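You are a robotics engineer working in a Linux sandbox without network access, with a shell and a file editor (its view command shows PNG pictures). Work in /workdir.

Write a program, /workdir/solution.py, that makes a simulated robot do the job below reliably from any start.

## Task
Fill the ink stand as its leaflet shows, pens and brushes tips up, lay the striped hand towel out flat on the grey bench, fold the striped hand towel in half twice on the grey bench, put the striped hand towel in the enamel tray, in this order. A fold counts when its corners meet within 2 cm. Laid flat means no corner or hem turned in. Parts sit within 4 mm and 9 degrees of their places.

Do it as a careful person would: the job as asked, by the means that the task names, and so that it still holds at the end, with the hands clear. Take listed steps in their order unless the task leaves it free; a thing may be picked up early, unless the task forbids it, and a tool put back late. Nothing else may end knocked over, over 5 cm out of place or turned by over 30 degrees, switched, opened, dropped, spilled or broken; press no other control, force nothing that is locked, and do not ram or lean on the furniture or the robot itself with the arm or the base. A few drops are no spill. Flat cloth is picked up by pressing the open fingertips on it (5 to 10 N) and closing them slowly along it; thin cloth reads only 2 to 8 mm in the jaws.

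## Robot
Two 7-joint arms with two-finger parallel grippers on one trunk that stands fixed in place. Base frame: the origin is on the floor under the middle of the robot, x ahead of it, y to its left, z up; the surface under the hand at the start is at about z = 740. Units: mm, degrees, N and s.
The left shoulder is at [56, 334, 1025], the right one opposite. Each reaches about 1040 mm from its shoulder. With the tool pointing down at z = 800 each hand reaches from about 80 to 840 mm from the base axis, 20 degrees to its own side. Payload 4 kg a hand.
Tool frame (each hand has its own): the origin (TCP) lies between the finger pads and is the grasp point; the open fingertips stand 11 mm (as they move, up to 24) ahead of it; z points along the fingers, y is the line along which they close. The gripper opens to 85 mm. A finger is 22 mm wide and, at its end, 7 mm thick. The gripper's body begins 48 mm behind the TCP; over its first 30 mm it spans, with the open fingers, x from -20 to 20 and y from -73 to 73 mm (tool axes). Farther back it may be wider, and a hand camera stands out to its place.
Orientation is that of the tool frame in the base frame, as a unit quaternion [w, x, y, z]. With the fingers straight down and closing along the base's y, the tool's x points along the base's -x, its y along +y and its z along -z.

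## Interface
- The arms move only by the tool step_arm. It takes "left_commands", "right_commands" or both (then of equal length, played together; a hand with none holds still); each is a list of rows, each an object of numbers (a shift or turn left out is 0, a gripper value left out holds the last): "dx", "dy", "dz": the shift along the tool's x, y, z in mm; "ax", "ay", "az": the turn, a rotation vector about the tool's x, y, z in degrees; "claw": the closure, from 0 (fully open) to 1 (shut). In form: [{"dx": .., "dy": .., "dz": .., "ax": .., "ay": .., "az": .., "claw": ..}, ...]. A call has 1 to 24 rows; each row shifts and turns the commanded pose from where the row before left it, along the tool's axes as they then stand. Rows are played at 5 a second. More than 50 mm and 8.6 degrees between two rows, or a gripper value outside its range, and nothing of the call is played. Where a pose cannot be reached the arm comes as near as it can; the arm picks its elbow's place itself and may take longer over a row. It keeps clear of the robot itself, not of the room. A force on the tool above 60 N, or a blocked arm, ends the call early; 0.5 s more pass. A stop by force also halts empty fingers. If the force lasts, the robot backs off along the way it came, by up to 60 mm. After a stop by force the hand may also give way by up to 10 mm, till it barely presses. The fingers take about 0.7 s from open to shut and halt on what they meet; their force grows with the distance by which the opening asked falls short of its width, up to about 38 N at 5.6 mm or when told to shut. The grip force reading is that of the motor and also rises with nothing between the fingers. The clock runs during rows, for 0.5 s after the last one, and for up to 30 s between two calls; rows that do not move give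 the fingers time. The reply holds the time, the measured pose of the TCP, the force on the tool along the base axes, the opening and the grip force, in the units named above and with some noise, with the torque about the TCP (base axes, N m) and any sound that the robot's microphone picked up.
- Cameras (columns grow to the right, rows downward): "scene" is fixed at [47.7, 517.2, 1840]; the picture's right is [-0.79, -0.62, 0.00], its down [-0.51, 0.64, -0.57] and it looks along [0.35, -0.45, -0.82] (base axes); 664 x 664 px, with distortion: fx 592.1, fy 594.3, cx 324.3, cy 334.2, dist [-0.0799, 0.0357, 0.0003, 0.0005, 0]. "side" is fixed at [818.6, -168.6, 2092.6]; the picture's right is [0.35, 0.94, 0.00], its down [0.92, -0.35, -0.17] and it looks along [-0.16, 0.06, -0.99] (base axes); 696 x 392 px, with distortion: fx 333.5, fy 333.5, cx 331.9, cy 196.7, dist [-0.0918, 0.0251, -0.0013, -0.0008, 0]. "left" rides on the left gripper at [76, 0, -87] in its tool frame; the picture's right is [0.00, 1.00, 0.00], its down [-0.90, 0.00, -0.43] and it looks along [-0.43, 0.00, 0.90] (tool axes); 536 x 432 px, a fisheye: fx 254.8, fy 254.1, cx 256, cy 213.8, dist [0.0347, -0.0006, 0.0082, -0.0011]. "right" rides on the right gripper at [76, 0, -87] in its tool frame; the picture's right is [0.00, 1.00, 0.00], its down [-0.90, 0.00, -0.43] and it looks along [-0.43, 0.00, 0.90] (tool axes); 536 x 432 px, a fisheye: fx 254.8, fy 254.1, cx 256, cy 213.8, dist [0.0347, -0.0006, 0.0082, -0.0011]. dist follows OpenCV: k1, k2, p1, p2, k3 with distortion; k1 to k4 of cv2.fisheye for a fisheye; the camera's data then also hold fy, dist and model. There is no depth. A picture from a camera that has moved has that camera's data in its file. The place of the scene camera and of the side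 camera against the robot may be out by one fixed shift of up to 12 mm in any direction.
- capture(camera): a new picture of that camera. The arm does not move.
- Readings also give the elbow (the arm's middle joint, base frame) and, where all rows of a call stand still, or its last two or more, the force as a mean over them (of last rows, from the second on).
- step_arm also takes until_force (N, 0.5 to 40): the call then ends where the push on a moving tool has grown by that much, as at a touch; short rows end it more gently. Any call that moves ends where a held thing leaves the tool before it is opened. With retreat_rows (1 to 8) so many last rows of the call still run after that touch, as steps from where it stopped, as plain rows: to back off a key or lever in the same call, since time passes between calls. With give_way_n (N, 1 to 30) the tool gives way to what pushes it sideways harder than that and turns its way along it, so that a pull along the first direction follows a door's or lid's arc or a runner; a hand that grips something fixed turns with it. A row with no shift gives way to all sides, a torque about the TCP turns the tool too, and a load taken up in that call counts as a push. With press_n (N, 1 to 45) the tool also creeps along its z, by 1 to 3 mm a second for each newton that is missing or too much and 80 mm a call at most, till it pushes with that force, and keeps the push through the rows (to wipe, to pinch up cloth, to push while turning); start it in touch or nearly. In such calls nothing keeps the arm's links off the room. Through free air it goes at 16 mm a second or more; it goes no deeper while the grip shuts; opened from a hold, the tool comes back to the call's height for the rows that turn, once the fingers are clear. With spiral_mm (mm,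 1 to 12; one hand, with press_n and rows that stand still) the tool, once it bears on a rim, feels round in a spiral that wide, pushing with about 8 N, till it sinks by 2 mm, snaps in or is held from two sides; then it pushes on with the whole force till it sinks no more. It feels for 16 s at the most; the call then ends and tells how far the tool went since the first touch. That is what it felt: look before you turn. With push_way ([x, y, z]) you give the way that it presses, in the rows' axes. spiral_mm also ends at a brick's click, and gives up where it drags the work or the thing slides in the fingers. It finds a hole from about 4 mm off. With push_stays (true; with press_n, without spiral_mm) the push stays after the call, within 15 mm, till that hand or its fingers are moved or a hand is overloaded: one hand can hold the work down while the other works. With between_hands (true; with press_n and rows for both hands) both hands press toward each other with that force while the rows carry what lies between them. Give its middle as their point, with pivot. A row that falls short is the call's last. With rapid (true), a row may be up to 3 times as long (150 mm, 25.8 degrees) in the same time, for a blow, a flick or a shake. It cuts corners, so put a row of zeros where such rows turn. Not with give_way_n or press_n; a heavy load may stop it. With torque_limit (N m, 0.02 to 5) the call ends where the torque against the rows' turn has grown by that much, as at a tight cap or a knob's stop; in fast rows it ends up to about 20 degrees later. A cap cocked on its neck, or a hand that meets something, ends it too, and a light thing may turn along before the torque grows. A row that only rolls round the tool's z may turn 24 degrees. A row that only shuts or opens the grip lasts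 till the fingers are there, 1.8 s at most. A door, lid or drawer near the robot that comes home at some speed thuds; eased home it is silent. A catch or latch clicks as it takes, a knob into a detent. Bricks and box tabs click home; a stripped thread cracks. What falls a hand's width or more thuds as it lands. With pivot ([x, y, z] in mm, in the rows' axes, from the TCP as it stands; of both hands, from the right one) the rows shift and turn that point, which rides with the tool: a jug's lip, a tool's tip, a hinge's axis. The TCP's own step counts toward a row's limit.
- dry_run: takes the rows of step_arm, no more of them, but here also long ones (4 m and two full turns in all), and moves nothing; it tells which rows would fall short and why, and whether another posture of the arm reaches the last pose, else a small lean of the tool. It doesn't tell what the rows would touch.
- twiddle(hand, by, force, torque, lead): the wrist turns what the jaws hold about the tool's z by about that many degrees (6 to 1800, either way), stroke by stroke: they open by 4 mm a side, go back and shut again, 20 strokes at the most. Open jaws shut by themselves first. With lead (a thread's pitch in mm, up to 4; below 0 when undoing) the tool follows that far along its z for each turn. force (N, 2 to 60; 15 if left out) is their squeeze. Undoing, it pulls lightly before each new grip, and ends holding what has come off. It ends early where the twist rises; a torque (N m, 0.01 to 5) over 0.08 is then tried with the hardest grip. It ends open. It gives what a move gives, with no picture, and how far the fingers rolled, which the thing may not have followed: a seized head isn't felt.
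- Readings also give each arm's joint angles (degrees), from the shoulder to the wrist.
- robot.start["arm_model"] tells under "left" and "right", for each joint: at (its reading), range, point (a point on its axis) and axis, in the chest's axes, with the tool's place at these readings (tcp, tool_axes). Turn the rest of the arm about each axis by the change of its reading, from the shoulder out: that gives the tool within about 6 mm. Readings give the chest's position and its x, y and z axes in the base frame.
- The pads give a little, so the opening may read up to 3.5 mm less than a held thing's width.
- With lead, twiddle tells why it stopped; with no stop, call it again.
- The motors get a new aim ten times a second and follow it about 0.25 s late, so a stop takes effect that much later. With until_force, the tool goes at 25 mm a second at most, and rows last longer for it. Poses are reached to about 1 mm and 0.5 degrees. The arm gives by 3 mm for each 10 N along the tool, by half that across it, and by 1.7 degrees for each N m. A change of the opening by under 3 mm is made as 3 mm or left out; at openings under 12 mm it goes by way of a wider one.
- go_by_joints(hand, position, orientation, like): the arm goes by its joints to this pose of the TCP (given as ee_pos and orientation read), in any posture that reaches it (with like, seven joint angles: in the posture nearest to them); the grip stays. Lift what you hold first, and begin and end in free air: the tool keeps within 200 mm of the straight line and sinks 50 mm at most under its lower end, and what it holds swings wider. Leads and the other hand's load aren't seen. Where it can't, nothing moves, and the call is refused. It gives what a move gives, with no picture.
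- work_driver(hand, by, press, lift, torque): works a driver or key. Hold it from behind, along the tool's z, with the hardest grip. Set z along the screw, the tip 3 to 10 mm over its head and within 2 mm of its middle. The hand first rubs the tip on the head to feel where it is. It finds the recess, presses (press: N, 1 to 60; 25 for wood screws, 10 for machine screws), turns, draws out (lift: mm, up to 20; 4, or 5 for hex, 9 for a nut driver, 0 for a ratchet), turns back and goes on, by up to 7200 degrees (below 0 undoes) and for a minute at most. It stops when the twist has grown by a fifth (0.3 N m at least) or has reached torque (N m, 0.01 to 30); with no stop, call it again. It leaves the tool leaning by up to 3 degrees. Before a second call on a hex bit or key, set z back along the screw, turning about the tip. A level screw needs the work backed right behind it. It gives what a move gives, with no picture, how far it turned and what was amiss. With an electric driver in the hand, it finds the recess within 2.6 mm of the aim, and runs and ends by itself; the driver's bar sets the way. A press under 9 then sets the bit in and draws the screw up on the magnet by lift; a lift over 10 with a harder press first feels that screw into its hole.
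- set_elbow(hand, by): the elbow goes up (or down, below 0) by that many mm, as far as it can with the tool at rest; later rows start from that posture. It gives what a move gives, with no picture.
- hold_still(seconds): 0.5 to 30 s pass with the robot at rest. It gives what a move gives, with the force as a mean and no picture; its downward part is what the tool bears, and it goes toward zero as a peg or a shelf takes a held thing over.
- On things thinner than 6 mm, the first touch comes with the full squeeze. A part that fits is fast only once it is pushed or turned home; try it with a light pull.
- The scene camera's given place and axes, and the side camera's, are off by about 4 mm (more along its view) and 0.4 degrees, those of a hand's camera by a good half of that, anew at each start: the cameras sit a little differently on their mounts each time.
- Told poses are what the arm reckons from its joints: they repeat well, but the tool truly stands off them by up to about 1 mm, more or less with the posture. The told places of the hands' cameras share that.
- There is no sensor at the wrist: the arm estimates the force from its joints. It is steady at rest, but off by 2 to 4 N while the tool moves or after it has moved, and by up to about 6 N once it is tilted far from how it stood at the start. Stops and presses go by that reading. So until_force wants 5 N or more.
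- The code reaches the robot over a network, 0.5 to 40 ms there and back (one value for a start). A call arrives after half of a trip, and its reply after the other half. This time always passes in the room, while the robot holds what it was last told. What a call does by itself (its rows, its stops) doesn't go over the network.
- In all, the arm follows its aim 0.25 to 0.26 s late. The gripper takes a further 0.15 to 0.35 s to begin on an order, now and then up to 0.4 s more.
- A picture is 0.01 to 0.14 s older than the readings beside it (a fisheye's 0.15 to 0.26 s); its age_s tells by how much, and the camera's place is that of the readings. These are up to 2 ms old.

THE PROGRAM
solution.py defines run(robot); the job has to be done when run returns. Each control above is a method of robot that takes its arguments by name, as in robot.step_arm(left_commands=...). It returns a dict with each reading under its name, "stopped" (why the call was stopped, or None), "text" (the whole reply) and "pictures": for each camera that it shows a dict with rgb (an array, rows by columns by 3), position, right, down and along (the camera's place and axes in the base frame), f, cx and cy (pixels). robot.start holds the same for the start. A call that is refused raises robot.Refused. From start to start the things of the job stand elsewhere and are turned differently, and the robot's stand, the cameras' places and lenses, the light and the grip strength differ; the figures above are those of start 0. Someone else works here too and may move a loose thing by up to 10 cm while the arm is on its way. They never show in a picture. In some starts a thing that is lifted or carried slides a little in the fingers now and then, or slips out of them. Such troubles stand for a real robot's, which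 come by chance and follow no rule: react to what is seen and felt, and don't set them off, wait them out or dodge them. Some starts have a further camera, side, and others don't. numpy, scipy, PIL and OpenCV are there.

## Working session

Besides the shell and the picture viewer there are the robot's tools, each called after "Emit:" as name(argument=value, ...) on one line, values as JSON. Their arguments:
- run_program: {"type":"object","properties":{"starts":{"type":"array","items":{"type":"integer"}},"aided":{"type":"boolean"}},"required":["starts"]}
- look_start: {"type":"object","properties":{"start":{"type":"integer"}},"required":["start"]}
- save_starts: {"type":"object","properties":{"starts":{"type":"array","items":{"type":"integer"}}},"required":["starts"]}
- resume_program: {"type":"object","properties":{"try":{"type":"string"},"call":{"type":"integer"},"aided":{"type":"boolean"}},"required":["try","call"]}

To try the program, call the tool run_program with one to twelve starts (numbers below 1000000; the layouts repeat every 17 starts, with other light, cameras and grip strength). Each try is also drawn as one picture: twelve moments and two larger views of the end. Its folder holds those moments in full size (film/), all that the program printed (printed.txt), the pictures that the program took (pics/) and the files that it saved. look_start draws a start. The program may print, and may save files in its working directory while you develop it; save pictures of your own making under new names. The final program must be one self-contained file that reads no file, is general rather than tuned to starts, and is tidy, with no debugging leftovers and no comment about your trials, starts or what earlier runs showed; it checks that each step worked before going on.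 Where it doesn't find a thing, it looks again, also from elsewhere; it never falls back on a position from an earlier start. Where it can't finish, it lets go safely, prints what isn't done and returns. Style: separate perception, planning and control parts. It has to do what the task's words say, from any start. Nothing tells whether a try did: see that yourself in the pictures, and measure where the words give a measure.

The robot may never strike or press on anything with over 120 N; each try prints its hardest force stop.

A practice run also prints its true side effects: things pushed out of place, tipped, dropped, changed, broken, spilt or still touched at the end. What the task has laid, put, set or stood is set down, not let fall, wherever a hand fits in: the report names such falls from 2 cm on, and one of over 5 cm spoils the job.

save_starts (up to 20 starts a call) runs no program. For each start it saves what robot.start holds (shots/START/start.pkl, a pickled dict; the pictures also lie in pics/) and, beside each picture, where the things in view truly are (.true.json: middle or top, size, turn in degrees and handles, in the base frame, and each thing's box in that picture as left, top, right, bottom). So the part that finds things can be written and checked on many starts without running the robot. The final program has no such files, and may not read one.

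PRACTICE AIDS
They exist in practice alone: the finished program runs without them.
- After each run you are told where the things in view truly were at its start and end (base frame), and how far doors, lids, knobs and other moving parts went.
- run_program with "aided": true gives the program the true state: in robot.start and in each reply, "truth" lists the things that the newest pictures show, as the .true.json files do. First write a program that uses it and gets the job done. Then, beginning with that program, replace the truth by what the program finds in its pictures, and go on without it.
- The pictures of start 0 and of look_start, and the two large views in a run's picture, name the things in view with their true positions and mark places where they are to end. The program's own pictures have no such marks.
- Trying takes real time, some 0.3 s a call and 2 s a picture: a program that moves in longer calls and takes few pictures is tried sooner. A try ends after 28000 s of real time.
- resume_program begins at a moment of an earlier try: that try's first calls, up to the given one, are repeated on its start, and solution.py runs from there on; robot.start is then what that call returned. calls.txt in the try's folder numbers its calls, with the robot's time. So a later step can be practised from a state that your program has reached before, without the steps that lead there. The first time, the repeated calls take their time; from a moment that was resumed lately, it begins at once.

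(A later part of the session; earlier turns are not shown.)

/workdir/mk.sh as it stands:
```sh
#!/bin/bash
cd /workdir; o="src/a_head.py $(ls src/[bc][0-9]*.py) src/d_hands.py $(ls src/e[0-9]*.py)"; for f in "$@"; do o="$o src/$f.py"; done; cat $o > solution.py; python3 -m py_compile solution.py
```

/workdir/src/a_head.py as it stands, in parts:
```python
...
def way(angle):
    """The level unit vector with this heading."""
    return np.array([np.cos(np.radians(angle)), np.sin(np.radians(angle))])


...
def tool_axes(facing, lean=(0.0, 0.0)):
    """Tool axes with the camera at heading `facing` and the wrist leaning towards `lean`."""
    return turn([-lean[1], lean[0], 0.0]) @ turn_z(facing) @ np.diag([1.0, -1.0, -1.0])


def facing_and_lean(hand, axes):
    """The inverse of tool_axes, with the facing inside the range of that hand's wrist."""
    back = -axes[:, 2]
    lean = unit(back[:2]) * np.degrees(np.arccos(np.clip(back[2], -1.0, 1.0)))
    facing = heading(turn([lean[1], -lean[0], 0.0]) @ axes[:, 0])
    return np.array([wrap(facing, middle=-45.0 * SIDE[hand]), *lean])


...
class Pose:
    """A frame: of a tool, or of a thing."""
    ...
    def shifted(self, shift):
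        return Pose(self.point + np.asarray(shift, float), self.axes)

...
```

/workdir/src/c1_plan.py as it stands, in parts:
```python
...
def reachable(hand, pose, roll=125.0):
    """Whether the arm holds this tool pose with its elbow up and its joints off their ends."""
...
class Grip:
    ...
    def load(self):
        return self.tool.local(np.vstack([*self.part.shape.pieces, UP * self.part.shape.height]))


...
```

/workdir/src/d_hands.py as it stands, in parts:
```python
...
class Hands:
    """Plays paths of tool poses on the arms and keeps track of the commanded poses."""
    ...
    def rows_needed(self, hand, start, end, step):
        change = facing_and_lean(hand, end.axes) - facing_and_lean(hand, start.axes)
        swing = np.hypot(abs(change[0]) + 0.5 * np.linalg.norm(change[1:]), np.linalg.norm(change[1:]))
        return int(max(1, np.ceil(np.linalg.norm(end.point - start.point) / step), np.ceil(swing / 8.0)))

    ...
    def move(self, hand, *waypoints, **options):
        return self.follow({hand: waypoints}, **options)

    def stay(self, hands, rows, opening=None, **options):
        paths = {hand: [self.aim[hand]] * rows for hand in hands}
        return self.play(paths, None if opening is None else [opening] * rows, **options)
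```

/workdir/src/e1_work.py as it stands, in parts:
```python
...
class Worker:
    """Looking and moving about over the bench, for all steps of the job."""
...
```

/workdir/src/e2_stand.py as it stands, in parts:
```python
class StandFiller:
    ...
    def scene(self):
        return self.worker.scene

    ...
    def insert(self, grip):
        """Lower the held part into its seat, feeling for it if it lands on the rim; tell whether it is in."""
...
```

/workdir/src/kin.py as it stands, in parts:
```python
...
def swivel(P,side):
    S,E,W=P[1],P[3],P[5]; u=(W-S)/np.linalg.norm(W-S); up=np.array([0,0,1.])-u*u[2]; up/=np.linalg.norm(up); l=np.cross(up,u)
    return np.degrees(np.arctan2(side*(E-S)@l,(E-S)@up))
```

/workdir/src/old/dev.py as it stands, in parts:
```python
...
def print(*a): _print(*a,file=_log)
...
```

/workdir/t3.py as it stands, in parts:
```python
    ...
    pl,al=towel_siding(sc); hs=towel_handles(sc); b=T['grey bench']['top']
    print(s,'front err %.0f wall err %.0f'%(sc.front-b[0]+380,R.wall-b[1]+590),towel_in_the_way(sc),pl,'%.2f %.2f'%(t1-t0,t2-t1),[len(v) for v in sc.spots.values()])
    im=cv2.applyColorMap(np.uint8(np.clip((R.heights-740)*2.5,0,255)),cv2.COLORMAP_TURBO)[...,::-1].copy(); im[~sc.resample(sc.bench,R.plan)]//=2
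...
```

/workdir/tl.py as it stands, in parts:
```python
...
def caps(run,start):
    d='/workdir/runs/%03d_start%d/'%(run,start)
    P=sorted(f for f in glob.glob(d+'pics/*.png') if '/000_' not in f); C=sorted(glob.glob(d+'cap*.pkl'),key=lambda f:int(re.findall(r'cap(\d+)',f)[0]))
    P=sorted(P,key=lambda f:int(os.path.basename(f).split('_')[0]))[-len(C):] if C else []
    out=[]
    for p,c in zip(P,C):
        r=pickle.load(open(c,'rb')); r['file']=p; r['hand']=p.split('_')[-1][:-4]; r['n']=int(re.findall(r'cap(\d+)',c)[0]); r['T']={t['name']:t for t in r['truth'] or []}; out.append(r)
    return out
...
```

```bash
cd /workdir && grep '^\*' runs/015_start0/log.txt | cut -c1-150 | head -70
```

```text
* calibrate [614.  -90.4 753. ] yaw 1.6 tilt 0 ERR [3.  0.6 0. ] -0.4 [-1.47  1.53  0.83 -0.37 -0.05  0.5 ] 0.66
* examine black [575.5 121.7 764. ] yaw -7.0 tilt 0 ERR [ 2.5  0.7 -3. ] 0.0 c0.65
* plan black right seat
* touch black 3.90 TRUE off [ 0.9 -0.4 16.5] yaw 180 tilt 0 stand [613.0, -91.0] -88.0
* spiral black 20.30 TRUE off [-0.1  0.7  0.5] yaw 179 tilt 1 stand [615.0, -92.0] -88.0
* seated black TRUE off [-0.1  0.7 -0.5] yaw 179 tilt 0 stand [615.0, -92.0] -88.0
* examine red [512.9 209.6 773.8] yaw 50.9 tilt 0 ERR [ 2.9 -0.4 -2.2] 0.9 c0.74
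* plan red right seat
* touch red 22.90 TRUE off [0.1 0.6 3.5] yaw 179 tilt 0 stand [613.0, -92.0] -88.0
* seated red TRUE off [ 0.1  0.6 -0.5] yaw 180 tilt 0 stand [613.0, -92.0] -88.0
* examine blue [514.7  39.  764.7] yaw 19.8 tilt 0 ERR [ 1.7  1.  -2.3] -1.2 c0.76
* plan blue right seat
* touch blue 20.30 TRUE off [0.2 0.6 0.5] yaw 179 tilt 0 stand [613.0, -92.0] -88.0
* seated blue TRUE off [ 0.2  0.6 -0.5] yaw 179 tilt 0 stand [613.0, -92.0] -88.0
* examine white [355.8  94.2 766. ] yaw 0.0 tilt 0 ERR [1.8 1.2 0. ] -6.0 c0.76
* plan white right seat
* touch white 20.80 TRUE off [0.2 0.6 0. ] yaw 125 tilt 0 stand [613.0, -92.0] -88.0
* seated white TRUE off [0.2 0.6 0. ] yaw 125 tilt 0 stand [613.0, -92.0] -88.0
* examine green [404.1 264.1 762.9] yaw 0.0 tilt 90 ERR [ 4.1  0.1 -1.1] 0.0 c0.84
* plan green right seat
* touch green -1.01 TRUE off [ 3.9 -0.1 20. ] yaw 239 tilt 0 stand [613.0, -92.0] -88.0
* spiral green 7.54 TRUE off [-7.4  9.6 11. ] yaw 242 tilt 10 stand [615.0, -96.0] -89.0
* touch green -0.58 TRUE off [ 0.6  3.4 19. ] yaw 241 tilt 10 stand [625.0, -94.0] -97.0
* spiral green 2.02 TRUE off [-12.8  16.1  15. ] yaw 247 tilt 21 stand [631.0, -105.0] -101.0
* examine green [ 687.2 -294.   743.3] yaw 0.0 tilt 90 ERR [ 1.2  0.  -2.7] 3.0 c0.84
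* plan green right seat
* touch green -1.34 TRUE off [ 4.2 -3.  20. ] yaw 241 tilt 0 stand [630.0, -105.0] -101.0
* spiral green 12.26 TRUE off [ 4.5 -8.9  8. ] yaw 270 tilt 8 stand [629.0, -106.0] -100.0
* touch green 1.41 TRUE off [ 2.2 -5.7 17. ] yaw 240 tilt 5 stand [627.0, -112.0] -103.0
* spiral green 8.06 TRUE off [ 0.7 -8.1 10. ] yaw 241 tilt 6 stand [628.0, -112.0] -103.0
* examine green [ 689.7 -311.6  743.1] yaw 0.0 tilt 90 ERR [ 0.7  0.4 -2.9] 0.0 c0.84
* plan green right seat
* touch green 0.65 TRUE off [ 3.3 -3.7 20. ] yaw 238 tilt 2 stand [637.0, -138.0] -112.0
* spiral green 2.16 TRUE off [-8.  -0.9 20. ] yaw 242 tilt 1 stand [643.0, -140.0] -115.0
* touch green 1.09 TRUE off [ 3.6 -2.2 20. ] yaw 240 tilt 4 stand [643.0, -140.0] -115.0
* spiral green 4.02 TRUE off [ 1.5  8.4 18. ] yaw 242 tilt 10 stand [646.0, -146.0] -117.0
* examine green [ 675.8 -346.3  743. ] yaw 0.0 tilt 90 ERR [ 0.8  0.7 -3. ] 1.0 c0.85
* plan green right seat
* touch green -1.31 TRUE off [ 3.4 -6.4 20. ] yaw -61 tilt 1 stand [646.0, -146.0] -117.0
* spiral green 0.22 TRUE off [-3.7  2.6 19. ] yaw -60 tilt 11 stand [647.0, -149.0] -119.0
* touch green -1.18 TRUE off [ 2.6  1.5 19. ] yaw -61 tilt 13 stand [647.0, -149.0] -119.0
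* spiral green 5.63 TRUE off [-2.4 22.8 11. ] yaw 298 tilt 33 stand [646.0, -164.0] -122.0
* examine green [ 677.1 -343.5  742.2] yaw 0.0 tilt 90 ERR [ 1.1  0.5 -3.8] 1.0 c0.86
* plan green right seat
* touch green -1.66 TRUE off [ 4.6 -3.4 20. ] yaw -1 tilt 1 stand [646.0, -164.0] -122.0
* spiral green 1.05 TRUE off [-6.  -4.9 20. ] yaw 33 tilt 5 stand [650.0, -168.0] -125.0
* touch green 0.90 TRUE off [ 1.4 -3.4 20. ] yaw 1 tilt 6 stand [650.0, -168.0] -125.0
* spiral green 3.60 TRUE off [-2.3 13.8 17. ] yaw 4 tilt 20 stand [645.0, -182.0] -128.0
* examine green [ 689.2 -360.9  742.9] yaw 0.0 tilt 90 ERR [ 1.2  0.1 -3.1] 0.0 c0.86
* plan green right seat
* touch green 0.22 TRUE off [ 3.  -1.1 20. ] yaw 1 tilt 2 stand [645.0, -182.0] -128.0
* spiral green 2.44 TRUE off [-8.  -2.9 20. ] yaw 30 tilt 8 stand [652.0, -183.0] -130.0
* touch green 2.51 TRUE off [ 1.5 -0.2 20. ] yaw -1 tilt 8 stand [652.0, -183.0] -130.0
* spiral green 5.51 TRUE off [-0.4 14.7 16. ] yaw 2 tilt 20 stand [648.0, -194.0] -133.0
* examine green [ 687.4 -362.7  742.5] yaw 0.0 tilt 90 ERR [ 1.4  0.3 -3.5] 1.0 c0.86
* plan green right seat
* touch green -0.42 TRUE off [ 4.6 -3.8 20. ] yaw -1 tilt 1 stand [647.0, -194.0] -133.0
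* spiral green 2.89 TRUE off [-8.8  0.9 19. ] yaw 31 tilt 10 stand [651.0, -197.0] -135.0
* touch green 2.86 TRUE off [ 3.9  2.3 19. ] yaw 14 tilt 12 stand [651.0, -197.0] -135.0
* spiral green 8.19 TRUE off [-2.3 21.5 13. ] yaw 17 tilt 29 stand [648.0, -207.0] -138.0
* examine green [ 686.4 -364.5  741.2] yaw 0.0 tilt 90 ERR [ 1.4  0.5 -4.8] 1.0 c0.85
* plan green right seat
* touch green -0.25 TRUE off [ 4.7 -3.6 20. ] yaw 1 tilt 1 stand [648.0, -207.0] -138.0
* spiral green 2.85 TRUE off [-4.9  2.8 19. ] yaw 29 tilt 9 stand [649.0, -211.0] -139.0
* touch green 2.37 TRUE off [ 3.   1.2 20. ] yaw 13 tilt 11 stand [649.0, -211.0] -139.0
* spiral green 4.54 TRUE off [-1.  -1.9 19. ] yaw 11 tilt 10 stand [647.0, -209.0] -139.0
* examine green [ 681.7 -365.2  742.4] yaw 0.0 tilt 90 ERR [ 0.7  0.8 -3.6] 0.0 c0.85
* plan green right seat
* touch green -0.01 TRUE off [ 4.  -2.2 20. ] yaw 59 tilt 1 stand [647.0, -209.0] -139.0
* spiral green 3.57 TRUE off [-1.7 -2.  20. ] yaw 89 tilt 4 stand [650.0, -210.0] -140.0
```

```bash
cd /workdir && grep '^\*' runs/015_start11/log.txt | cut -c1-150 | head -60
```

```text
* calibrate [ 572.4 -139.4  753. ] yaw -13.4 tilt 0 ERR [-0.6  0.6  0. ] -0.4 [-2.81 -2.68  1.93  0.    0.15  0.06] 0.65
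* examine black [707.9 121.3 765.5] yaw 85.4 tilt 0 ERR [-0.1 -0.7 -1.5] -0.6 c0.73
* plan black left stand
* examine black [474.9  24.8 764.8] yaw 59.7 tilt 0 ERR [-1.1  0.8 -2.2] -0.3 c0.75
* plan black right seat
* touch black 18.60 TRUE off [-0.4  0.   0.5] yaw 180 tilt 0 stand [573.0, -140.0] -103.0
* seated black TRUE off [-0.4  0.  -0.5] yaw 180 tilt 0 stand [573.0, -140.0] -103.0
* examine red [534.  140.5 773.9] yaw 58.0 tilt 0 ERR [-1.   0.5 -2.1] -0.0 c0.76
* plan red right seat
* touch red 19.90 TRUE off [-0.1 -0.3  0.5] yaw 269 tilt 0 stand [573.0, -140.0] -103.0
* seated red TRUE off [-0.1 -0.3 -0.5] yaw 269 tilt 0 stand [573.0, -140.0] -103.0
* examine blue [586.2  68.3 764.3] yaw 62.3 tilt 0 ERR [-0.8  0.3 -2.7] -0.7 c0.71
* plan blue right seat
* touch blue 20.10 TRUE off [-0.1  0.3  0.5] yaw 90 tilt 0 stand [573.0, -140.0] -103.0
* seated blue TRUE off [ 0.1 -0.7 -0.5] yaw 90 tilt 0 stand [573.0, -140.0] -103.0
* examine white [325.6 351.8 766. ] yaw 0.0 tilt 0 ERR [ 0.6 -0.2  0. ] 16.0 c0.71
* plan white left stand
* examine white [475.8  23.2 766. ] yaw 0.0 tilt 0 ERR [-0.2  0.2  0. ] -45.0 c0.71
* plan white right seat
* touch white 22.70 TRUE off [ 0.8 -1.   0. ] yaw 270 tilt 0 stand [573.0, -140.0] -103.0
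* seated white TRUE off [ 0.8 -1.   0. ] yaw 270 tilt 0 stand [573.0, -140.0] -103.0
* examine green [349.  214.5 759.9] yaw 0.0 tilt 90 ERR [-1.   0.5 -4.1] 0.0 c0.84
* plan green right seat
* touch green -1.40 TRUE off [ 0.  -5.2 20. ] yaw 240 tilt 1 stand [573.0, -140.0] -103.0
* spiral green 1.27 TRUE off [-5.8 -8.2 20. ] yaw 274 tilt 1 stand [577.0, -141.0] -105.0
* touch green 1.38 TRUE off [-2.5 -1.1 20. ] yaw 242 tilt 1 stand [577.0, -141.0] -105.0
* spiral green 4.17 TRUE off [-1.6 -5.1 20. ] yaw 243 tilt 1 stand [579.0, -142.0] -106.0
* examine green [486.8  21.6 742.7] yaw 0.0 tilt 90 ERR [-1.2  0.6 -3.3] 1.0 c0.82
* plan green right seat
* touch green -0.40 TRUE off [ 0.1 -0.5 20. ] yaw -58 tilt 3 stand [579.0, -142.0] -106.0
* spiral green 5.38 TRUE off [-7.3  2.4 19. ] yaw -31 tilt 9 stand [582.0, -142.0] -107.0
* touch green 5.24 TRUE off [-1.   2.3 19. ] yaw -62 tilt 11 stand [582.0, -142.0] -107.0
* spiral green 10.28 TRUE off [ 0.6 -6.8 20. ] yaw -62 tilt 3 stand [583.0, -143.0] -108.0
* examine green [489.6   1.7 742.6] yaw 0.0 tilt 90 ERR [-0.4 -0.3 -3.4] 2.0 c0.82
* plan green right seat
* touch green -0.65 TRUE off [ 1.  -1.4 20. ] yaw 0 tilt 1 stand [583.0, -143.0] -108.0
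* spiral green 7.98 TRUE off [ 1.8 -1.1 17. ] yaw 31 tilt 1 stand [587.0, -143.0] -109.0
* touch green 5.40 TRUE off [-0.8 -3.1 20. ] yaw 0 tilt 2 stand [587.0, -143.0] -109.0
* spiral green 9.71 TRUE off [ 1.3  8.3 19. ] yaw 2 tilt 10 stand [588.0, -145.0] -110.0
* examine green [494.8   0.2 742.9] yaw 0.0 tilt 90 ERR [-0.2  0.2 -3.1] 1.0 c0.81
* plan green right seat
* touch green -0.40 TRUE off [-0.6 -0.9 20. ] yaw 0 tilt 2 stand [588.0, -145.0] -110.0
* spiral green 6.23 TRUE off [ 1.4 -6.6 20. ] yaw 30 tilt 6 stand [588.0, -145.0] -110.0
* touch green 7.08 TRUE off [ 0.4 -3.8 19. ] yaw 0 tilt 5 stand [588.0, -145.0] -110.0
* spiral green 26.25 TRUE off [-0.6 -0.9  0. ] yaw -1 tilt 1 stand [588.0, -145.0] -110.0
* seated green TRUE off [-0.   0.3  0. ] yaw -1 tilt 0 stand [588.0, -145.0] -110.0
* examine orange [262.7 214.8 761.2] yaw 0.0 tilt 90 ERR [-1.3  0.8 -2.8] 0.0 c0.72
* plan orange right seat
* examine orange None c0.72
* examine orange [ 382.6 -151.3  748.9] yaw 0.0 tilt 90 ERR [-1.4 -0.3 -3.1] -43.0 c0.82
* plan orange None None
* examine orange [ 382.8 -151.5  748.8] yaw 0.0 tilt 90 ERR [-1.2 -0.5 -3.2] -43.0 c0.83
* plan orange None None
* examine orange [ 382.8 -151.5  748.6] yaw 0.0 tilt 90 ERR [-1.2 -0.5 -3.4] -43.0 c0.83
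* plan orange None None
* examine orange [ 382.7 -151.6  748.8] yaw 0.0 tilt 90 ERR [-1.3 -0.6 -3.2] -43.0 c0.82
* plan orange None None
* examine orange [ 383.1 -151.5  749. ] yaw 0.0 tilt 90 ERR [-0.9 -0.5 -3. ] -43.0 c0.82
* plan orange None None
* examine orange [ 382.6 -151.5  748.9] yaw 0.0 tilt 90 ERR [-1.4 -0.5 -3.1] -43.0 c0.83
```

```bash
cd /workdir
n=$(grep -n 'plan orange right seat' runs/015_start11/log.txt | head -1 | cut -d: -f1); sed -n "$n,$((n+22))p" runs/015_start11/log.txt | cut -c1-210; grep -n 'blocked\|60' runs/015_start11/log.txt | grep -i 'row' | cut -c1-220 | head; grep '^\*' runs/015_start11/log.txt | cut -c1-110 | grep -v 'orange' | sed -n '44,60p'; head -c 600 runs/015_start11/calls.txt
```

```text
* plan orange right seat
  #241 t489 R 4 [262.8 227.6 800.1] w27.6 F [ 0.9  1.7 -0.6]  
  #242 t491 R 1 [262.8 227.5 774.7] w27.6 F [0.  1.6 1.9] {'until_force': 9.0} 
  #243 t492 R 3 [262.8 227.6 774.7] w12.7 F [-0.4  1.6  1.5]  
  #244 t493 R 1 [262.7 227.4 788.7] w12.7 F [ 0.   0.7 -2.1]  
  #245 t498 R 20 [ 516.5 -118.9  868.2] w12.7 F [ 0.5  0.8 -0.9]  
  #247 cap right look_down<look_at_stand wall 797
  #248 t501 R 14 [ 533.2 -124.1  871.1] w12.7 F [1.  0.2 0.1]   right hand out of reach, approached as far as the arm can: row 4 (row 4: joint 6, 7 at its end (1 is at the sh
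  #249 t506 R 24 [ 346.3 -134.4  795.8] w12.7 F [ 1.7  0.4 -1. ]  
  #250 t507 R 3 [ 365.3 -141.8  770.6] w11.6 F [ 1.5 -0.4  2.7]  in row 3 (right hand): the force on the tool passed its limit at 60 N (the reading
  #251 t508 R 10 [ 370.4 -135.4  770.8] w11.6 F [0.3 2.  3.6] {'until_force': 6.0} in row 1 (right hand): the force on the tool changed by as much as was asked; the 
  #252 t510 R 3 [ 370.2 -135.   771.4] w25.3 F [0.  1.3 1.1]  
  #253 t512 R 3 [ 370.1 -135.6  814.1] w25.6 F [ 0.   0.8 -1.8]  
  #254 t514 R 10 [491.7 -17.  851.8] w85.1 F [-1.   0.5  0.4]  
  #256 cap right look_down<examine wall 838
  #257 t516 R 2 [489.5  38.1 874.8] w85.1 F [ 0.8  0.4 -0.4]  
  #259 cap right examine<locate wall 841
* examine orange None c0.72
  #260 t521 R 14 [ 427.6 -348.4 1075.6] w85.1 F [ 1.5  0.3 -1.4]  
  #261 t523 L 5 [ 431.4  280.3 1078. ] w85.1 F [2.7 1.7 1. ]  
  #263 cap left survey<locate wall 850
  #265 cap right survey<locate wall 853
  #266 t528 L 7 [ 381.8  488.2 1083.3] w85.1 F [ 4.2  2.1 -2.1]  
196:  #194 t360 R 1 [642.6 -93.3 828.6] w12.7 F [-0.6  1.3  0.5] {'until_force': 6.0} in row 1 (right hand): the force on the tool changed by as much as was asked; the 
257:  #250 t507 R 3 [ 365.3 -141.8  770.6] w11.6 F [ 1.5 -0.4  2.7]  in row 3 (right hand): the force on the tool passed its limit at 60 N (the reading
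413:  #414 t722 R 10 [ 436.3 -267.   842.6] w85.1 F [-0.1  0.7 -0.7]  in row 4 (right hand): the arm was blocked (upper arm on something outside); the c ELBOW [244.2, -656.9, 1216.0]
449:  #450 t812 R 24 [ 597.7 -292.4  855.8] w11.2 F [-0.4  0.  -0.6]  in row 11 (right hand): the arm was blocked (upper arm on something outside); the  ELBOW [275.2, -649.0, 1196.0]
450:  #451 t814 R 14 [ 598.8 -296.3  848.7] w11.2 F [ 0.1 -0.4 -0.5] {'until_force': 6.0} in row 3 (right hand): the arm was blocked (upper arm on something outside); the c ELBOW [274.0, -648.1, 1198.9]
451:  #452 t817 R 15 [ 604.2 -302.8  853.7] w11.2 F [0.3 0.  0.4]  in row 4 (right hand): the arm was blocked (upper arm on something outside); the c ELBOW [271.9, -647.0, 1202.9]
452:  #453 t821 R 11 [ 610.1 -309.7  845.9] w11.2 F [ 0.1  1.  -1.1] {'until_force': 6.0} in row 2 (right hand): the arm was blocked (upper arm on something outside); the c ELBOW [272.2, -648.0, 1199.9]
453:  #454 t823 R 10 [ 609.2 -311.7  848.2] w11.2 F [-1.1 -0.1 -1. ]  in row 3 (right hand): the arm was blocked (upper arm on something outside); the c ELBOW [269.0, -647.9, 1205.0]
454:  #455 t827 R 8 [ 609.3 -316.6  842.1] w11.2 F [ 0.4  1.4 -1.3] {'until_force': 6.0} in row 2 (right hand): the arm was blocked (upper arm on something outside); the c ELBOW [267.9, -648.1, 1205.8]
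455:  #456 t830 R 2 [ 609.9 -315.8  778.8] w11.2 F [ 0.  -0.2 -1.2] {'until_force': 6.0} in row 2 (right hand): the force on the tool changed by as much as was asked; the  ELBOW [288.1, -655.2, 1165.0]
* touch green 7.08 TRUE off [ 0.4 -3.8 19. ] yaw 0 tilt 5 stand [588.0, -145.0] -110.0
* spiral green 26.25 TRUE off [-0.6 -0.9  0. ] yaw -1 tilt 1 stand [588.0, -145.0] -110.0
* seated green TRUE off [-0.   0.3  0. ] yaw -1 tilt 0 stand [588.0, -145.0] -110.0
* examine purple [391.  214.1 760.3] yaw 0.0 tilt 90 ERR [-2.   0.1 -3.7] 0.0 c0.86
* plan purple right seat
* examine purple None c0.86
* examine purple [ 589.7 -289.3  744.4] yaw 0.0 tilt 90 ERR [-2.3  0.7 -1.6] 40.0 c0.69
* plan purple right seat
* examine purple [ 589.9 -290.   743.5] yaw 0.0 tilt 90 ERR [-2.1  0.  -2.5] 40.0 c0.69
* plan purple right seat
* examine purple [ 589.9 -289.3  744.3] yaw 0.0 tilt 90 ERR [-2.1  0.7 -1.7] 40.0 c0.69
* plan purple right seat
* examine purple [ 590.1 -289.   744.7] yaw 0.0 tilt 90 ERR [-1.9  1.  -1.3] 40.0 c0.68
* plan purple right seat
* examine purple [ 590.1 -289.   744.8] yaw 0.0 tilt 90 ERR [-1.9  1.  -1.2] 40.0 c0.69
* plan purple right seat
* examine purple [ 590.2 -288.5  745.1] yaw 0.0 tilt 90 ERR [-1.8  1.5 -0.9] 40.0 c0.67
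1 5.4 s step_arm
2 10.7 s step_arm
3 11.7 s hold_still
4 11.8 s capture
5 12.9 s hold_still
6 12.9 s capture
7 15.8 s step_arm
8 16.8 s hold_still
9 16.9 s capture
10 20.4 s step_arm
11 21.4 s hold_still
12 21.4 s capture
13 24.5 s step_arm
14 25.5 s hold_still
15 25.6 s capture
16 28.8 s step_arm
17 29.8 s hold_still
18 29.9 s capture
19 32.6 s step_arm
20 33.6 s hold_still
21 33.6 s capture
22 37.7 s step_arm
23 40.5 s step_arm
24 41.5 s hold_still
25 41.5 s capture
26 42.6 s step_arm
27 43.6 s hold_still
28 43.7 s capture
29 45.4 s step_arm
30 47.6 s step_arm
31 49.4 s step_arm
32 50.1 s st
```

```bash
cd /workdir && python3 - <<'E'
from tl import *
C=caps(15,14)
print([(r['n'],r['tag'][:14]) for r in C][:70])
ims=[np.array(Image.open(r['file']).convert('RGB')) for r in C if r['tag'].startswith('look_at_stand<insert') or 'insert' in r['tag']]
print(len(ims))
E
```

```text
[(6, 'survey<run'), (8, 'survey<run'), (11, 'survey<run'), (14, 'look_down<look'), (17, 'look_down<cali'), (20, 'look_down<cali'), (23, 'look_down<cali'), (26, 'look_down<exam'), (29, 'examine<locate'), (36, 'look_down<look'), (44, 'look_down<exam'), (47, 'examine<locate'), (59, 'look_down<exam'), (62, 'examine<locate'), (69, 'look_down<look'), (77, 'look_down<exam'), (80, 'examine<locate'), (88, 'look_down<look'), (97, 'look_down<exam'), (100, 'examine<locate'), (112, 'look_down<exam'), (115, 'examine<locate'), (122, 'look_down<look'), (129, 'look_down<exam'), (132, 'examine<locate'), (139, 'look_down<look'), (147, 'look_down<exam'), (150, 'examine<locate'), (157, 'look_down<look'), (164, 'look_down<look'), (177, 'look_down<exam'), (180, 'examine<locate'), (187, 'look_down<look'), (195, 'look_down<exam'), (198, 'examine<locate'), (205, 'look_down<look'), (213, 'look_down<exam'), (216, 'examine<locate'),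 (223, 'look_down<look'), (231, 'look_down<look'), (234, 'look_down<chec'), (238, 'survey<run'), (240, 'survey<run'), (243, 'survey<run')]
0
```

```bash
cd /workdir && cat > src/y3.py <<'E'
def run(robot):
    H=Hands(robot); rng=np.random.default_rng(START); data=[]; texts=[]
    class R:
        def step_arm(s,**k):
            o=robot.step_arm(**k); data.append(dict(aim=(H.aim['right'].point,H.aim['right'].axes),rows=len(k['right_commands']),**{a:o[a] for a in ('t','right_ee_pos','right_orientation','right_joint angles','right_elbow','stopped')},text=o['text'])); return o
    H.move('left',Worker.PARKED['left'].shifted([0,100,0]))
    H.robot=R(); H.ROWS_PER_CALL=6
    n=0
    while n<45:
        p=np.array([rng.uniform(280,680),rng.uniform(-420,200),rng.uniform(960,1020)])
        lean=way(rng.uniform(0,360))*rng.choice([0,15,30,45,50])
        P=Pose(p,tool_axes(rng.uniform(-120,200),lean))
        if not reachable('right',P,150): continue
        line=H.line('right',H.aim['right'],P,H.rows_needed('right',H.aim['right'],P,45))
        if not all(reachable('right',q,165) for q in line): continue
        n+=1
        H.move('right',P); H.stay(['right'],6)
        _pickle.dump(data,open('kin.pkl','wb'))
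E
./mk.sh z_log y3; python3 - <<'E'
import json,glob
for s in range(17):
    t={x['name']:x for x in json.load(open(sorted(glob.glob('/workdir/shots/%d/pics/*scene.true.json'%s))[0]))['things']} if False else None
E
ls shots/0/pics; python3 -c "
import json,glob
for s in range(17):
    d=json.load(open(glob.glob('/workdir/shots/%d/pics/*scene*.true.json'%s)[0])); d=d['things'] if isinstance(d,dict) else d
    print(s,[x['top'] for x in d if x['name']=='grey bench'],end='; ')
"
```

```text
000_left.json
000_left.png
000_left.true.json
000_right.json
000_right.png
000_right.true.json
000_scene.json
000_scene.png
000_scene.true.json
000_side.json
000_side.png
000_side.true.json
0 [[636.0, -66.0, 740.0]]; 1 [[586.0, -166.0, 740.0]]; 2 [[586.0, -116.0, 740.0]]; 3 [[586.0, -116.0, 740.0]]; 4 [[636.0, -116.0, 740.0]]; 5 [[586.0, -116.0, 740.0]]; 6 [[586.0, -116.0, 740.0]]; 7 [[586.0, -216.0, 740.0]]; 8 [[686.0, -116.0, 740.0]]; 9 [[586.0, -216.0, 740.0]]; 10 [[586.0, -116.0, 740.0]]; 11 [[586.0, -116.0, 740.0]]; 12 [[636.0, -166.0, 740.0]]; 13 [[586.0, -166.0, 740.0]]; 14 [[586.0, -116.0, 740.0]]; 15 [[686.0, -66.0, 740.0]]; 16 [[586.0, -116.0, 740.0]]; 
```

Emit:
run_program(starts=[7,9])

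```text
start 7: the program ran to its end; ended at 326 s after 196 calls; force stops 0; side effects: none; picture: runs/016_start7/film.png
truly, at the start (base frame, mm): ink stand middle [574.0, -222.0, 753.0], turned -86.0 degrees; black ink bottle middle [687.0, 35.0, 767.0], turned 56.0 degrees; red ink bottle middle [446.0, 246.0, 767.0], turned 120.0 degrees; blue ink bottle middle [557.0, -28.0, 767.0], turned 144.0 degrees; rinsing pot middle [432.0, -104.0, 766.0], turned 32.0 degrees; green dip pen middle [350.0, 114.0, 764.0], turned 0.0 degrees; orange dip pen middle [264.0, 114.0, 764.0], turned 0.0 degrees; purple ink brush middle [393.0, 114.0, 764.0], turned 0.0 degrees; yellow ink brush middle [307.0, 114.0, 764.0], turned 0.0 degrees; striped hand towel middle [393.0, -174.0, 763.0], its own corners [[365.0, -265.0, 741.0], [336.0, -100.0, 742.0], [425.0, -104.0, 796.0], [490.0, -241.0, 741.0]], 24% lying open; grey bench top [586.0, -216.0, 740.0], turned -90.0 degrees; towel tray top [376.0, -530.0, 744.0], turned -92.0 degrees; pen board middle [396.0, 114.0, 749.0], turned -90.0 degrees; enamel tray middle [376.0, -530.0, 752.0], turned -92.0 degrees; ink stand leaflet middle [818.0, -223.0, 873.0], turned -87.0 degrees
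truly, at the end (base frame, mm): ink stand middle [574.0, -222.0, 753.0], turned -86.0 degrees; black ink bottle middle [687.0, 35.0, 767.0], turned 56.0 degrees; red ink bottle middle [446.0, 246.0, 767.0], turned 120.0 degrees; blue ink bottle middle [557.0, -28.0, 767.0], turned 144.0 degrees; rinsing pot middle [432.0, -104.0, 766.0], turned 32.0 degrees; green dip pen middle [350.0, 114.0, 764.0], turned 0.0 degrees; orange dip pen middle [264.0, 114.0, 764.0], turned 0.0 degrees; purple ink brush middle [393.0, 114.0, 764.0], turned 0.0 degrees; yellow ink brush middle [307.0, 114.0, 764.0], turned 0.0 degrees; striped hand towel middle [393.0, -174.0, 763.0], its own corners [[365.0, -265.0, 741.0], [336.0, -100.0, 742.0], [425.0, -104.0, 796.0], [490.0, -241.0, 741.0]], 24% lying open; grey bench top [586.0, -216.0, 740.0], turned -90.0 degrees; towel tray top [376.0, -530.0, 744.0], turned -92.0 degrees; pen board middle [396.0, 114.0, 749.0], turned -90.0 degrees

start 9: the program ran to its end; ended at 301 s after 182 calls; force stops 0; side effects: none; picture: runs/016_start9/film.png
truly, at the start (base frame, mm): ink stand middle [560.0, -227.0, 753.0], turned -87.0 degrees; black ink bottle middle [508.0, 185.0, 776.0], turned -24.0 degrees; red ink bottle middle [551.0, -45.0, 767.0], turned -92.0 degrees; blue ink bottle middle [470.0, -67.0, 767.0], turned 56.0 degrees; rinsing pot middle [342.0, -33.0, 766.0], turned 155.0 degrees; green dip pen middle [350.0, 114.0, 764.0], turned 0.0 degrees; orange dip pen middle [264.0, 114.0, 764.0], turned 0.0 degrees; purple ink brush middle [393.0, 114.0, 764.0], turned 0.0 degrees; yellow ink brush middle [307.0, 114.0, 764.0], turned 0.0 degrees; striped hand towel middle [393.0, -183.0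, 760.0], its own corners [[328.0, -261.0, 743.0], [337.0, -117.0, 741.0], [404.0, -105.0, 771.0], [469.0, -263.0, 743.0]], 25% lying open; grey bench top [586.0, -216.0, 740.0], turned -90.0 degrees; towel tray top [384.0, -496.0, 744.0], turned -101.0 degrees; pen board middle [396.0, 114.0, 749.0], turned -90.0 degrees; enamel tray middle [384.0, -496.0, 752.0], turned -101.0 degrees
truly, at the end (base frame, mm): ink stand middle [560.0, -227.0, 753.0], turned -87.0 degrees; black ink bottle middle [508.0, 185.0, 776.0], turned -24.0 degrees; red ink bottle middle [551.0, -45.0, 767.0], turned -92.0 degrees; blue ink bottle middle [470.0, -67.0, 767.0], turned 56.0 degrees; rinsing pot middle [342.0, -33.0, 766.0], turned 155.0 degrees; green dip pen middle [350.0, 114.0, 764.0], turned 0.0 degrees; orange dip pen middle [264.0, 114.0, 764.0], turned 0.0 degrees; purple ink brush middle [393.0, 114.0, 764.0], turned 0.0 degrees; yellow ink brush middle [307.0, 114.0, 764.0], turned 0.0 degrees; striped hand towel middle [393.0, -183.0, 760.0], its own corners [[328.0, -261.0, 743.0], [337.0, -117.0, 741.0], [404.0, -105.0, 771.0], [469.0, -263.0, 743.0]], 25% lying open; grey bench top [586.0, -216.0, 740.0], turned -90.0 degrees; towel tray top [384.0, -496.0, 744.0], turned -101.0 degrees; pen board middle [396.0, 114.0, 749.0], turned -90.0 degrees; ink stand leaflet middle [824.0, -202.0, 873.0], turned -90.0 degrees
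```

```bash
cd /workdir && cat > k1.py <<'E'
from tl import *
sys.path.insert(0,'src'); from kin import *
s=pickle.load(open('shots/0/start.pkl','rb')); K=Kin(s['arm_model']['right'],np.array(s['chest position']))
D=[d for st in (7,9) for d in pickle.load(open('runs/016_start%d/kin.pkl'%st,'rb'))]
def null(q):
    p,R,P,A=K.fk(q); J=np.vstack([np.cross(A,p-P).T/300,A.T]); n=np.linalg.svd(J)[2][-1]
    dE=(np.cross(A[:3],P[3]-P[:3]).T@n[:3]); 
    q2=q+n*0.5; sg=np.sign(swivel(K.fk(q2)[2],-1)-swivel(P,-1)); return n*sg,dE*sg,swivel(P,-1)
if __name__=='__main__':
  for i,d in enumerate(D[:75]):
    q=np.array(d['right_joint angles']); n,dE,sw=null(q)
    err=np.linalg.norm(np.array(d['right_ee_pos'])-d['aim'][0])
    print(d['rows'],'%.1f'%(d['t']-D[i-1]['t']),np.round(q).astype(int),'sw %.0f'%sw,np.round(d['right_elbow']).astype(int),'err %.0f'%err,'REACH' if 'out of reach' in d['text'] else '','still' if i and np.allclose(d['aim'][0],D[i-1]['aim'][0]) else '')
  print([ (i,d['text'][d['text'].find('out of reach')-20:][:600]) for i,d in enumerate(D) if 'out of reach' in d['text']][:2], sum('out of reach' in d['text'] for d in D))
E
python3 k1.py
```

```text
6 -294.5 [-29  22 -70  95  24  76  90] sw 27 [ 188 -412 1417] err 0  
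6 1.7 [ -7  16 -56  98  20  70  35] sw 17 [ 169 -351 1431] err 1  
6 1.7 [ 19  17 -45  97  23  70 -25] sw 15 [ 176 -298 1428] err 1  
6 1.8 [ 41  22 -35  91  27  72 -84] sw 16 [ 182 -232 1415] err 0  
3 1.1 [  52   26  -29   86   29   74 -111] sw 15 [ 175 -190 1405] err 0  
6 1.7 [  52   26  -29   86   29   74 -111] sw 15 [ 175 -191 1405] err 0  still
6 1.7 [ 47  29 -38  86  36  79 -70] sw 21 [ 204 -187 1393] err 1  
6 1.7 [ 41  34 -46  86  42  85 -29] sw 27 [ 238 -183 1377] err 0  
6 1.7 [ 38  38 -52  86  49  91  12] sw 33 [ 269 -178 1357] err 0  
5 1.6 [ 35  43 -58  86  54  97  46] sw 39 [ 297 -173 1335] err 1  
6 1.7 [ 35  43 -58  86  54  97  46] sw 39 [ 297 -173 1335] err 1  still
6 2.0 [ -52   38 -106  112   37   82   87] sw 54 [ 206 -537 1361] err 1  
6 1.7 [ -51   38 -106  111   37   82   87] sw 54 [ 207 -536 1361] err 1  still
6 2.4 [ -4  33 -70 111  75  54  54] sw 36 [ 283 -355 1381] err 1  
2 1.1 [ 12  40 -59 106  95  57  40] sw 36 [ 323 -283 1350] err 0  
6 1.7 [ 12  40 -59 107  95  57  39] sw 36 [ 322 -283 1350] err 0  still
6 2.6 [ 14  38 -60 104  82  63   7] sw 36 [ 311 -277 1358] err 1  
6 1.7 [ 18  36 -57 101  71  68 -28] sw 33 [ 296 -264 1367] err 1  
6 1.7 [ 22  34 -51  98  61  73 -63] sw 29 [ 279 -248 1375] err 1  
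6 1.7 [ 29  33 -43  95  52  78 -99] sw 25 [ 263 -227 1379] err 0  
1 0.8 [  30   34  -43   95   52   79 -106] sw 25 [ 263 -223 1377] err 0  
6 1.7 [  30   34  -43   95   52   79 -106] sw 25 [ 264 -223 1377] err 0  still
6 1.7 [ 23  39 -55  84  43  84 -66] sw 35 [ 302 -236 1356] err 1  
6 1.7 [ 19  48 -68  75  38  88 -31] sw 50 [ 355 -240 1312] err 1  
4 1.3 [ 18  55 -76  70  37  90 -10] sw 61 [ 387 -237 1273] err 2  
6 1.8 [ 18  55 -76  70  37  90 -10] sw 61 [ 387 -238 1273] err 1  still
6 1.8 [ 19  47 -64  72  41  86 -42] sw 47 [ 351 -238 1315] err 1  
6 1.7 [ 23  41 -51  76  45  79 -76] sw 35 [ 316 -231 1344] err 0  
6 1.7 [  28   38  -37   82   53   71 -116] sw 25 [ 289 -216 1359] err 1  
1 0.8 [  29   37  -35   83   55   69 -123] sw 23 [ 284 -214 1361] err 1  
6 1.7 [  29   37  -35   83   55   69 -123] sw 23 [ 284 -214 1361] err 0  still
6 1.7 [-23  20 -52 101  26  62 -69] sw 19 [ 183 -390 1423] err 1  
3 1.1 [-47  20 -57  97  17  72 -37] sw 21 [ 148 -436 1422] err 1  
6 1.7 [-46  20 -56  97  18  72 -38] sw 21 [ 150 -437 1422] err 1  still
6 1.8 [-33   3 -70 119  14  36 -58] sw 3 [  69 -347 1445] err 1  
6 3.0 [  56   23  -29  114   85   50 -143] sw 13 [ 157 -200 1413] err 1  
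6 2.4 [  56   23  -29  114   85   50 -143] sw 13 [ 157 -199 1413] err 0  still
6 2.5 [-26  29 -85 118  48  39 -60] sw 36 [ 232 -427 1396] err 1  
6 1.7 [-43  61 -96  97  38  81  -6] sw 75 [ 319 -587 1235] err 1  
2 0.9 [-43  68 -95  86  37  95   7] sw 81 [ 333 -603 1192] err 1  
6 1.7 [-43  67 -94  86  38  95   7] sw 80 [ 334 -602 1193] err 1  still
6 1.8 [ -21   63 -100   93   46   88   17] sw 80 [ 403 -473 1223] err 1  
6 1.7 [ 12  61 -96  79  57  94  38] sw 78 [ 419 -267 1236] err 1  
4 1.3 [ 36  62 -89  57  65 104  64] sw 77 [ 364 -120 1227] err 1  
6 1.7 [ 36  62 -89  57  65 104  63] sw 77 [ 365 -122 1228] err 0  still
6 1.7 [ 30  53 -76  67  57 102  26] sw 60 [ 351 -171 1284] err 1  
6 1.7 [ 26  46 -67  78  55 100 -11] sw 48 [ 332 -210 1323] err 0  
5 1.7 [ 23  39 -59  86  54  96 -41] sw 38 [ 305 -235 1353] err 0  
6 1.7 [ 23  40 -59  86  54  97 -41] sw 38 [ 305 -234 1353] err 0  still
6 1.7 [  7  32 -54  91  47  82 -67] sw 30 [ 279 -311 1384] err 1  
6 1.7 [ -6  30 -49  89  38  74 -89] sw 26 [ 265 -360 1391] err 0  
6 1.7 [ -14   33  -40   81   28   73 -110] sw 24 [ 275 -391 1381] err 1  
5 1.5 [ -17   38  -32   68   20   78 -129] sw 22 [ 306 -411 1356] err 0  
6 1.7 [ -17   38  -32   68   20   78 -129] sw 22 [ 306 -411 1357] err 0  still
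6 2.5 [  -2   39  -44   72   20   72 -119] sw 30 [ 322 -345 1354] err 1  
4 1.3 [  13   45  -48   64   26   70 -111] sw 36 [ 349 -269 1324] err 1  
6 1.7 [  13   45  -48   65   26   70 -111] sw 36 [ 349 -271 1325] err 1  still
6 2.5 [ -9  43 -64  80  28  74 -67] sw 44 [ 338 -382 1337] err 1  
6 1.7 [-29  46 -79  88  34  83 -22] sw 54 [ 316 -486 1320] err 0  
5 1.5 [-44  54 -91  92  40  95  15] sw 67 [ 293 -573 1277] err 1  
6 1.7 [-44  54 -91  92  40  95  15] sw 67 [ 293 -572 1278] err 0  still
6 1.7 [-48  29 -97 111  46  73 -18] sw 41 [ 186 -487 1394] err 1  
6 1.7 [-48  30 -96 111  46  73 -18] sw 41 [ 187 -488 1394] err 0  still
6 1.8 [  5  22 -58 110  65  42 -74] sw 22 [ 216 -325 1416] err 1  
3 1.2 [  43   26  -20  105   87   30 -114] sw 10 [ 199 -209 1403] err 1  
6 1.7 [  43   26  -20  105   87   30 -114] sw 10 [ 199 -209 1403] err 1  still
6 2.0 [-18  36 -71 106  71  32 -35] sw 39 [ 287 -416 1369] err 1  
6 1.9 [-39  60 -93  89  58  60  40] sw 74 [ 331 -567 1243] err 1  
3 1.1 [-40  67 -98  72  56  77  73] sw 85 [ 348 -585 1196] err 1  
6 1.7 [-40  67 -98  72  56  77  73] sw 85 [ 348 -584 1197] err 1  still
6 1.8 [ -9  51 -83  75  48  85  26] sw 63 [ 379 -391 1292] err 2  
6 1.7 [ 43  60 -60  32  41 114   0] sw 56 [ 331  -92 1242] err 1  
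6 1.7 [ 42  60 -60  33  41 114   0] sw 56 [ 331  -94 1243] err 1  still
6 1.7 [  7  42 -60  74  35  86 -30] sw 42 [ 336 -303 1342] err 1  
1 0.7 [  3  40 -60  77  34  82 -32] sw 39 [ 324 -327 1352] err 1  
[] 0
```

```bash
cd /workdir && cat > k2.py <<'E'
from k1 import *
np.set_printoptions(precision=3)
Q=np.array([d['right_joint angles'] for d in D]); still=np.array([i>0 and np.allclose(d['aim'][0],D[i-1]['aim'][0]) for i,d in enumerate(D)])
Q2=np.array([r['right_joint angles'] for st in (0,11,14) for r in caps(15,st) if r['hand']=='right'])
Q2=np.unique(np.round(Q2/8),axis=0,return_index=True)[1]; 
A=np.array([r['right_joint angles'] for st in (0,11,14) for r in caps(15,st) if r['hand']=='right'])[Q2]
for name,q in (('still',Q[still]),('all',Q),('caps',A)):
    N=np.array([null(x)[0] for x in q]); r=np.radians(q)
    M=np.hstack([N*r,N]); U,S,V=np.linalg.svd(M/np.linalg.norm(M,axis=0),full_matrices=False); v=V[-1]/np.linalg.norm(M,axis=0); v/=v[6]
    print(name,len(q),S[-4:],'w',v[:7],'ref',np.degrees(-v[7:]/v[:7]))
print(s['right_joint angles'])
print(np.round(A[np.argsort(-np.abs(A[:,6]))][:12]))
E
python3 k2.py
```

```text
still 90 [0.108 0.082 0.061 0.052] w [ -25.235   75.095  -57.196 3531.46    40.424   10.141    1.   ] ref [-528.049 -104.258   25.225   10.685    7.496  480.829 -302.516]
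all 376 [0.096 0.074 0.059 0.043] w [  -9.138   98.459  -27.358 2159.553    7.505   10.243    1.   ] ref [-935.246  -31.404  124.905   44.799  -48.785  157.767 -152.499]
caps 214 [0.142 0.097 0.075 0.066] w [  3.356   1.895  -1.751 117.747  -2.797   2.419   1.   ] ref [ 176.555  107.082  235.279   38.682  162.29  -136.642 -134.59 ]
[6.2, 21.8, -34.3, 80.8, 12.3, 81.0, 139.7]
[[  65.   63.   85.   92.  117.  -85. -175.]
 [  66.   65.   88.   92.  115.  -87. -174.]
 [  86.   60.  124.   91.  119. -104. -159.]
 [  -1.   63.   45.   54.  -60.   92.  129.]
 [  -1.   62.   43.   54.  -58.   90.  128.]
 [  -1.   63.   44.   54.  -59.   91.  128.]
 [  -4.   60.   34.   54.  -52.   87.  126.]
 [   5.   59.   46.   57.  -60.   91.  125.]
 [   5.   58.   44.   58.  -58.   89.  125.]
 [   4.   59.   44.   57.  -59.   90.  125.]
 [  -4.   60.   33.   53.  -50.   87.  125.]
 [   5.   59.   45.   57.  -59.   91.  124.]]
```

```bash
cd /workdir && cat > k3.py <<'E'
from k1 import *
np.set_printoptions(precision=2)
def line(a,b,n):
    f,l=facing_and_lean('right',a[1]),facing_and_lean('right',b[1])
    return [(a[0]+(b[0]-a[0])*t,tool_axes((f+(l-f)*t)[0],(f+(l-f)*t)[1:])) for t in np.arange(1,n+1)/n]
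def track(q,path,W=np.ones(7),k=0.,ref=None):
    q=q.copy()
    for p,R in path:
        for it in range(2):
            p0,R0,P,A=K.fk(q); J=np.vstack([np.cross(A,p0-P).T/1000,A.T]); e=np.r_[(p-p0)/1000,Rot.from_matrix(R@R0.T).as_rotvec()]
            Jw=J/W; Ji=Jw.T@np.linalg.inv(J@Jw.T+1e-6*np.eye(6)); q+=np.degrees(Ji@e)
    return q
rows=[]
for i in range(1,len(D)):
    a,b=D[i-1],D[i]
    if b['t']<a['t'] or np.allclose(a['aim'][0],b['aim'][0]): continue
    q0,q1=np.array(a['right_joint angles']),np.array(b['right_joint angles'])
    q=track(q0,line(a['aim'],b['aim'],b['rows']*2))
    s0,s1,sp=[swivel(K.fk(x)[2],-1) for x in (q0,q1,q)]
    rows.append((q0,q1,q,s0,s1,sp,b['rows']))
pickle.dump(rows,open('/tmp/rows.pkl','wb'))
r=np.array([x[3:] for x in rows]); print('obs change sd',np.std(r[:,1]-r[:,0]),'resid sd',np.std(r[:,1]-r[:,2]),'mean',np.mean(r[:,1]-r[:,2]))
for x in rows[:45]: print(np.round(x[1]).astype(int),np.round(x[3:]).astype(int))
E
python3 k3.py
```

```text
obs change sd 8.333490279656063 resid sd 2.360731019185165 mean -0.1720172679989321
[ -7  16 -56  98  20  70  35] [27 17 18  6]
[ 19  17 -45  97  23  70 -25] [17 15 16  6]
[ 41  22 -35  91  27  72 -84] [15 16 15  6]
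[  52   26  -29   86   29   74 -111] [16 15 15  3]
[ 47  29 -38  86  36  79 -70] [15 21 20  6]
[ 41  34 -46  86  42  85 -29] [21 27 27  6]
[ 38  38 -52  86  49  91  12] [27 33 34  6]
[ 35  43 -58  86  54  97  46] [33 39 39  5]
[ -52   38 -106  112   37   82   87] [39 54 50  6]
[ -4  33 -70 111  75  54  54] [54 36 36  6]
[ 12  40 -59 106  95  57  40] [36 36 36  2]
[ 14  38 -60 104  82  63   7] [36 36 36  6]
[ 18  36 -57 101  71  68 -28] [36 33 33  6]
[ 22  34 -51  98  61  73 -63] [33 29 30  6]
[ 29  33 -43  95  52  78 -99] [29 25 25  6]
[  30   34  -43   95   52   79 -106] [25 25 24  1]
[ 23  39 -55  84  43  84 -66] [25 35 36  6]
[ 19  48 -68  75  38  88 -31] [35 50 50  6]
[ 18  55 -76  70  37  90 -10] [50 61 60  4]
[ 19  47 -64  72  41  86 -42] [61 47 47  6]
[ 23  41 -51  76  45  79 -76] [47 35 35  6]
[  28   38  -37   82   53   71 -116] [35 25 24  6]
[  29   37  -35   83   55   69 -123] [25 23 23  1]
[-23  20 -52 101  26  62 -69] [23 19 19  6]
[-47  20 -57  97  17  72 -37] [19 21 21  3]
[-33   3 -70 119  14  36 -58] [21  3  4  6]
[  56   23  -29  114   85   50 -143] [ 3 13 23  6]
[-26  29 -85 118  48  39 -60] [13 36 15  6]
[-43  61 -96  97  38  81  -6] [36 75 75  6]
[-43  68 -95  86  37  95   7] [75 81 80  2]
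[ -21   63 -100   93   46   88   17] [80 80 81  6]
[ 12  61 -96  79  57  94  38] [80 78 78  6]
[ 36  62 -89  57  65 104  64] [78 77 78  4]
[ 30  53 -76  67  57 102  26] [77 60 66  6]
[ 26  46 -67  78  55 100 -11] [60 48 47  6]
[ 23  39 -59  86  54  96 -41] [48 38 38  5]
[  7  32 -54  91  47  82 -67] [38 30 30  6]
[ -6  30 -49  89  38  74 -89] [30 26 25  6]
[ -14   33  -40   81   28   73 -110] [26 24 24  6]
[ -17   38  -32   68   20   78 -129] [24 22 22  5]
[  -2   39  -44   72   20   72 -119] [22 30 30  6]
[  13   45  -48   64   26   70 -111] [30 36 36  4]
[ -9  43 -64  80  28  74 -67] [36 44 44  6]
[-29  46 -79  88  34  83 -22] [44 54 55  6]
[-44  54 -91  92  40  95  15] [54 67 67  5]
```

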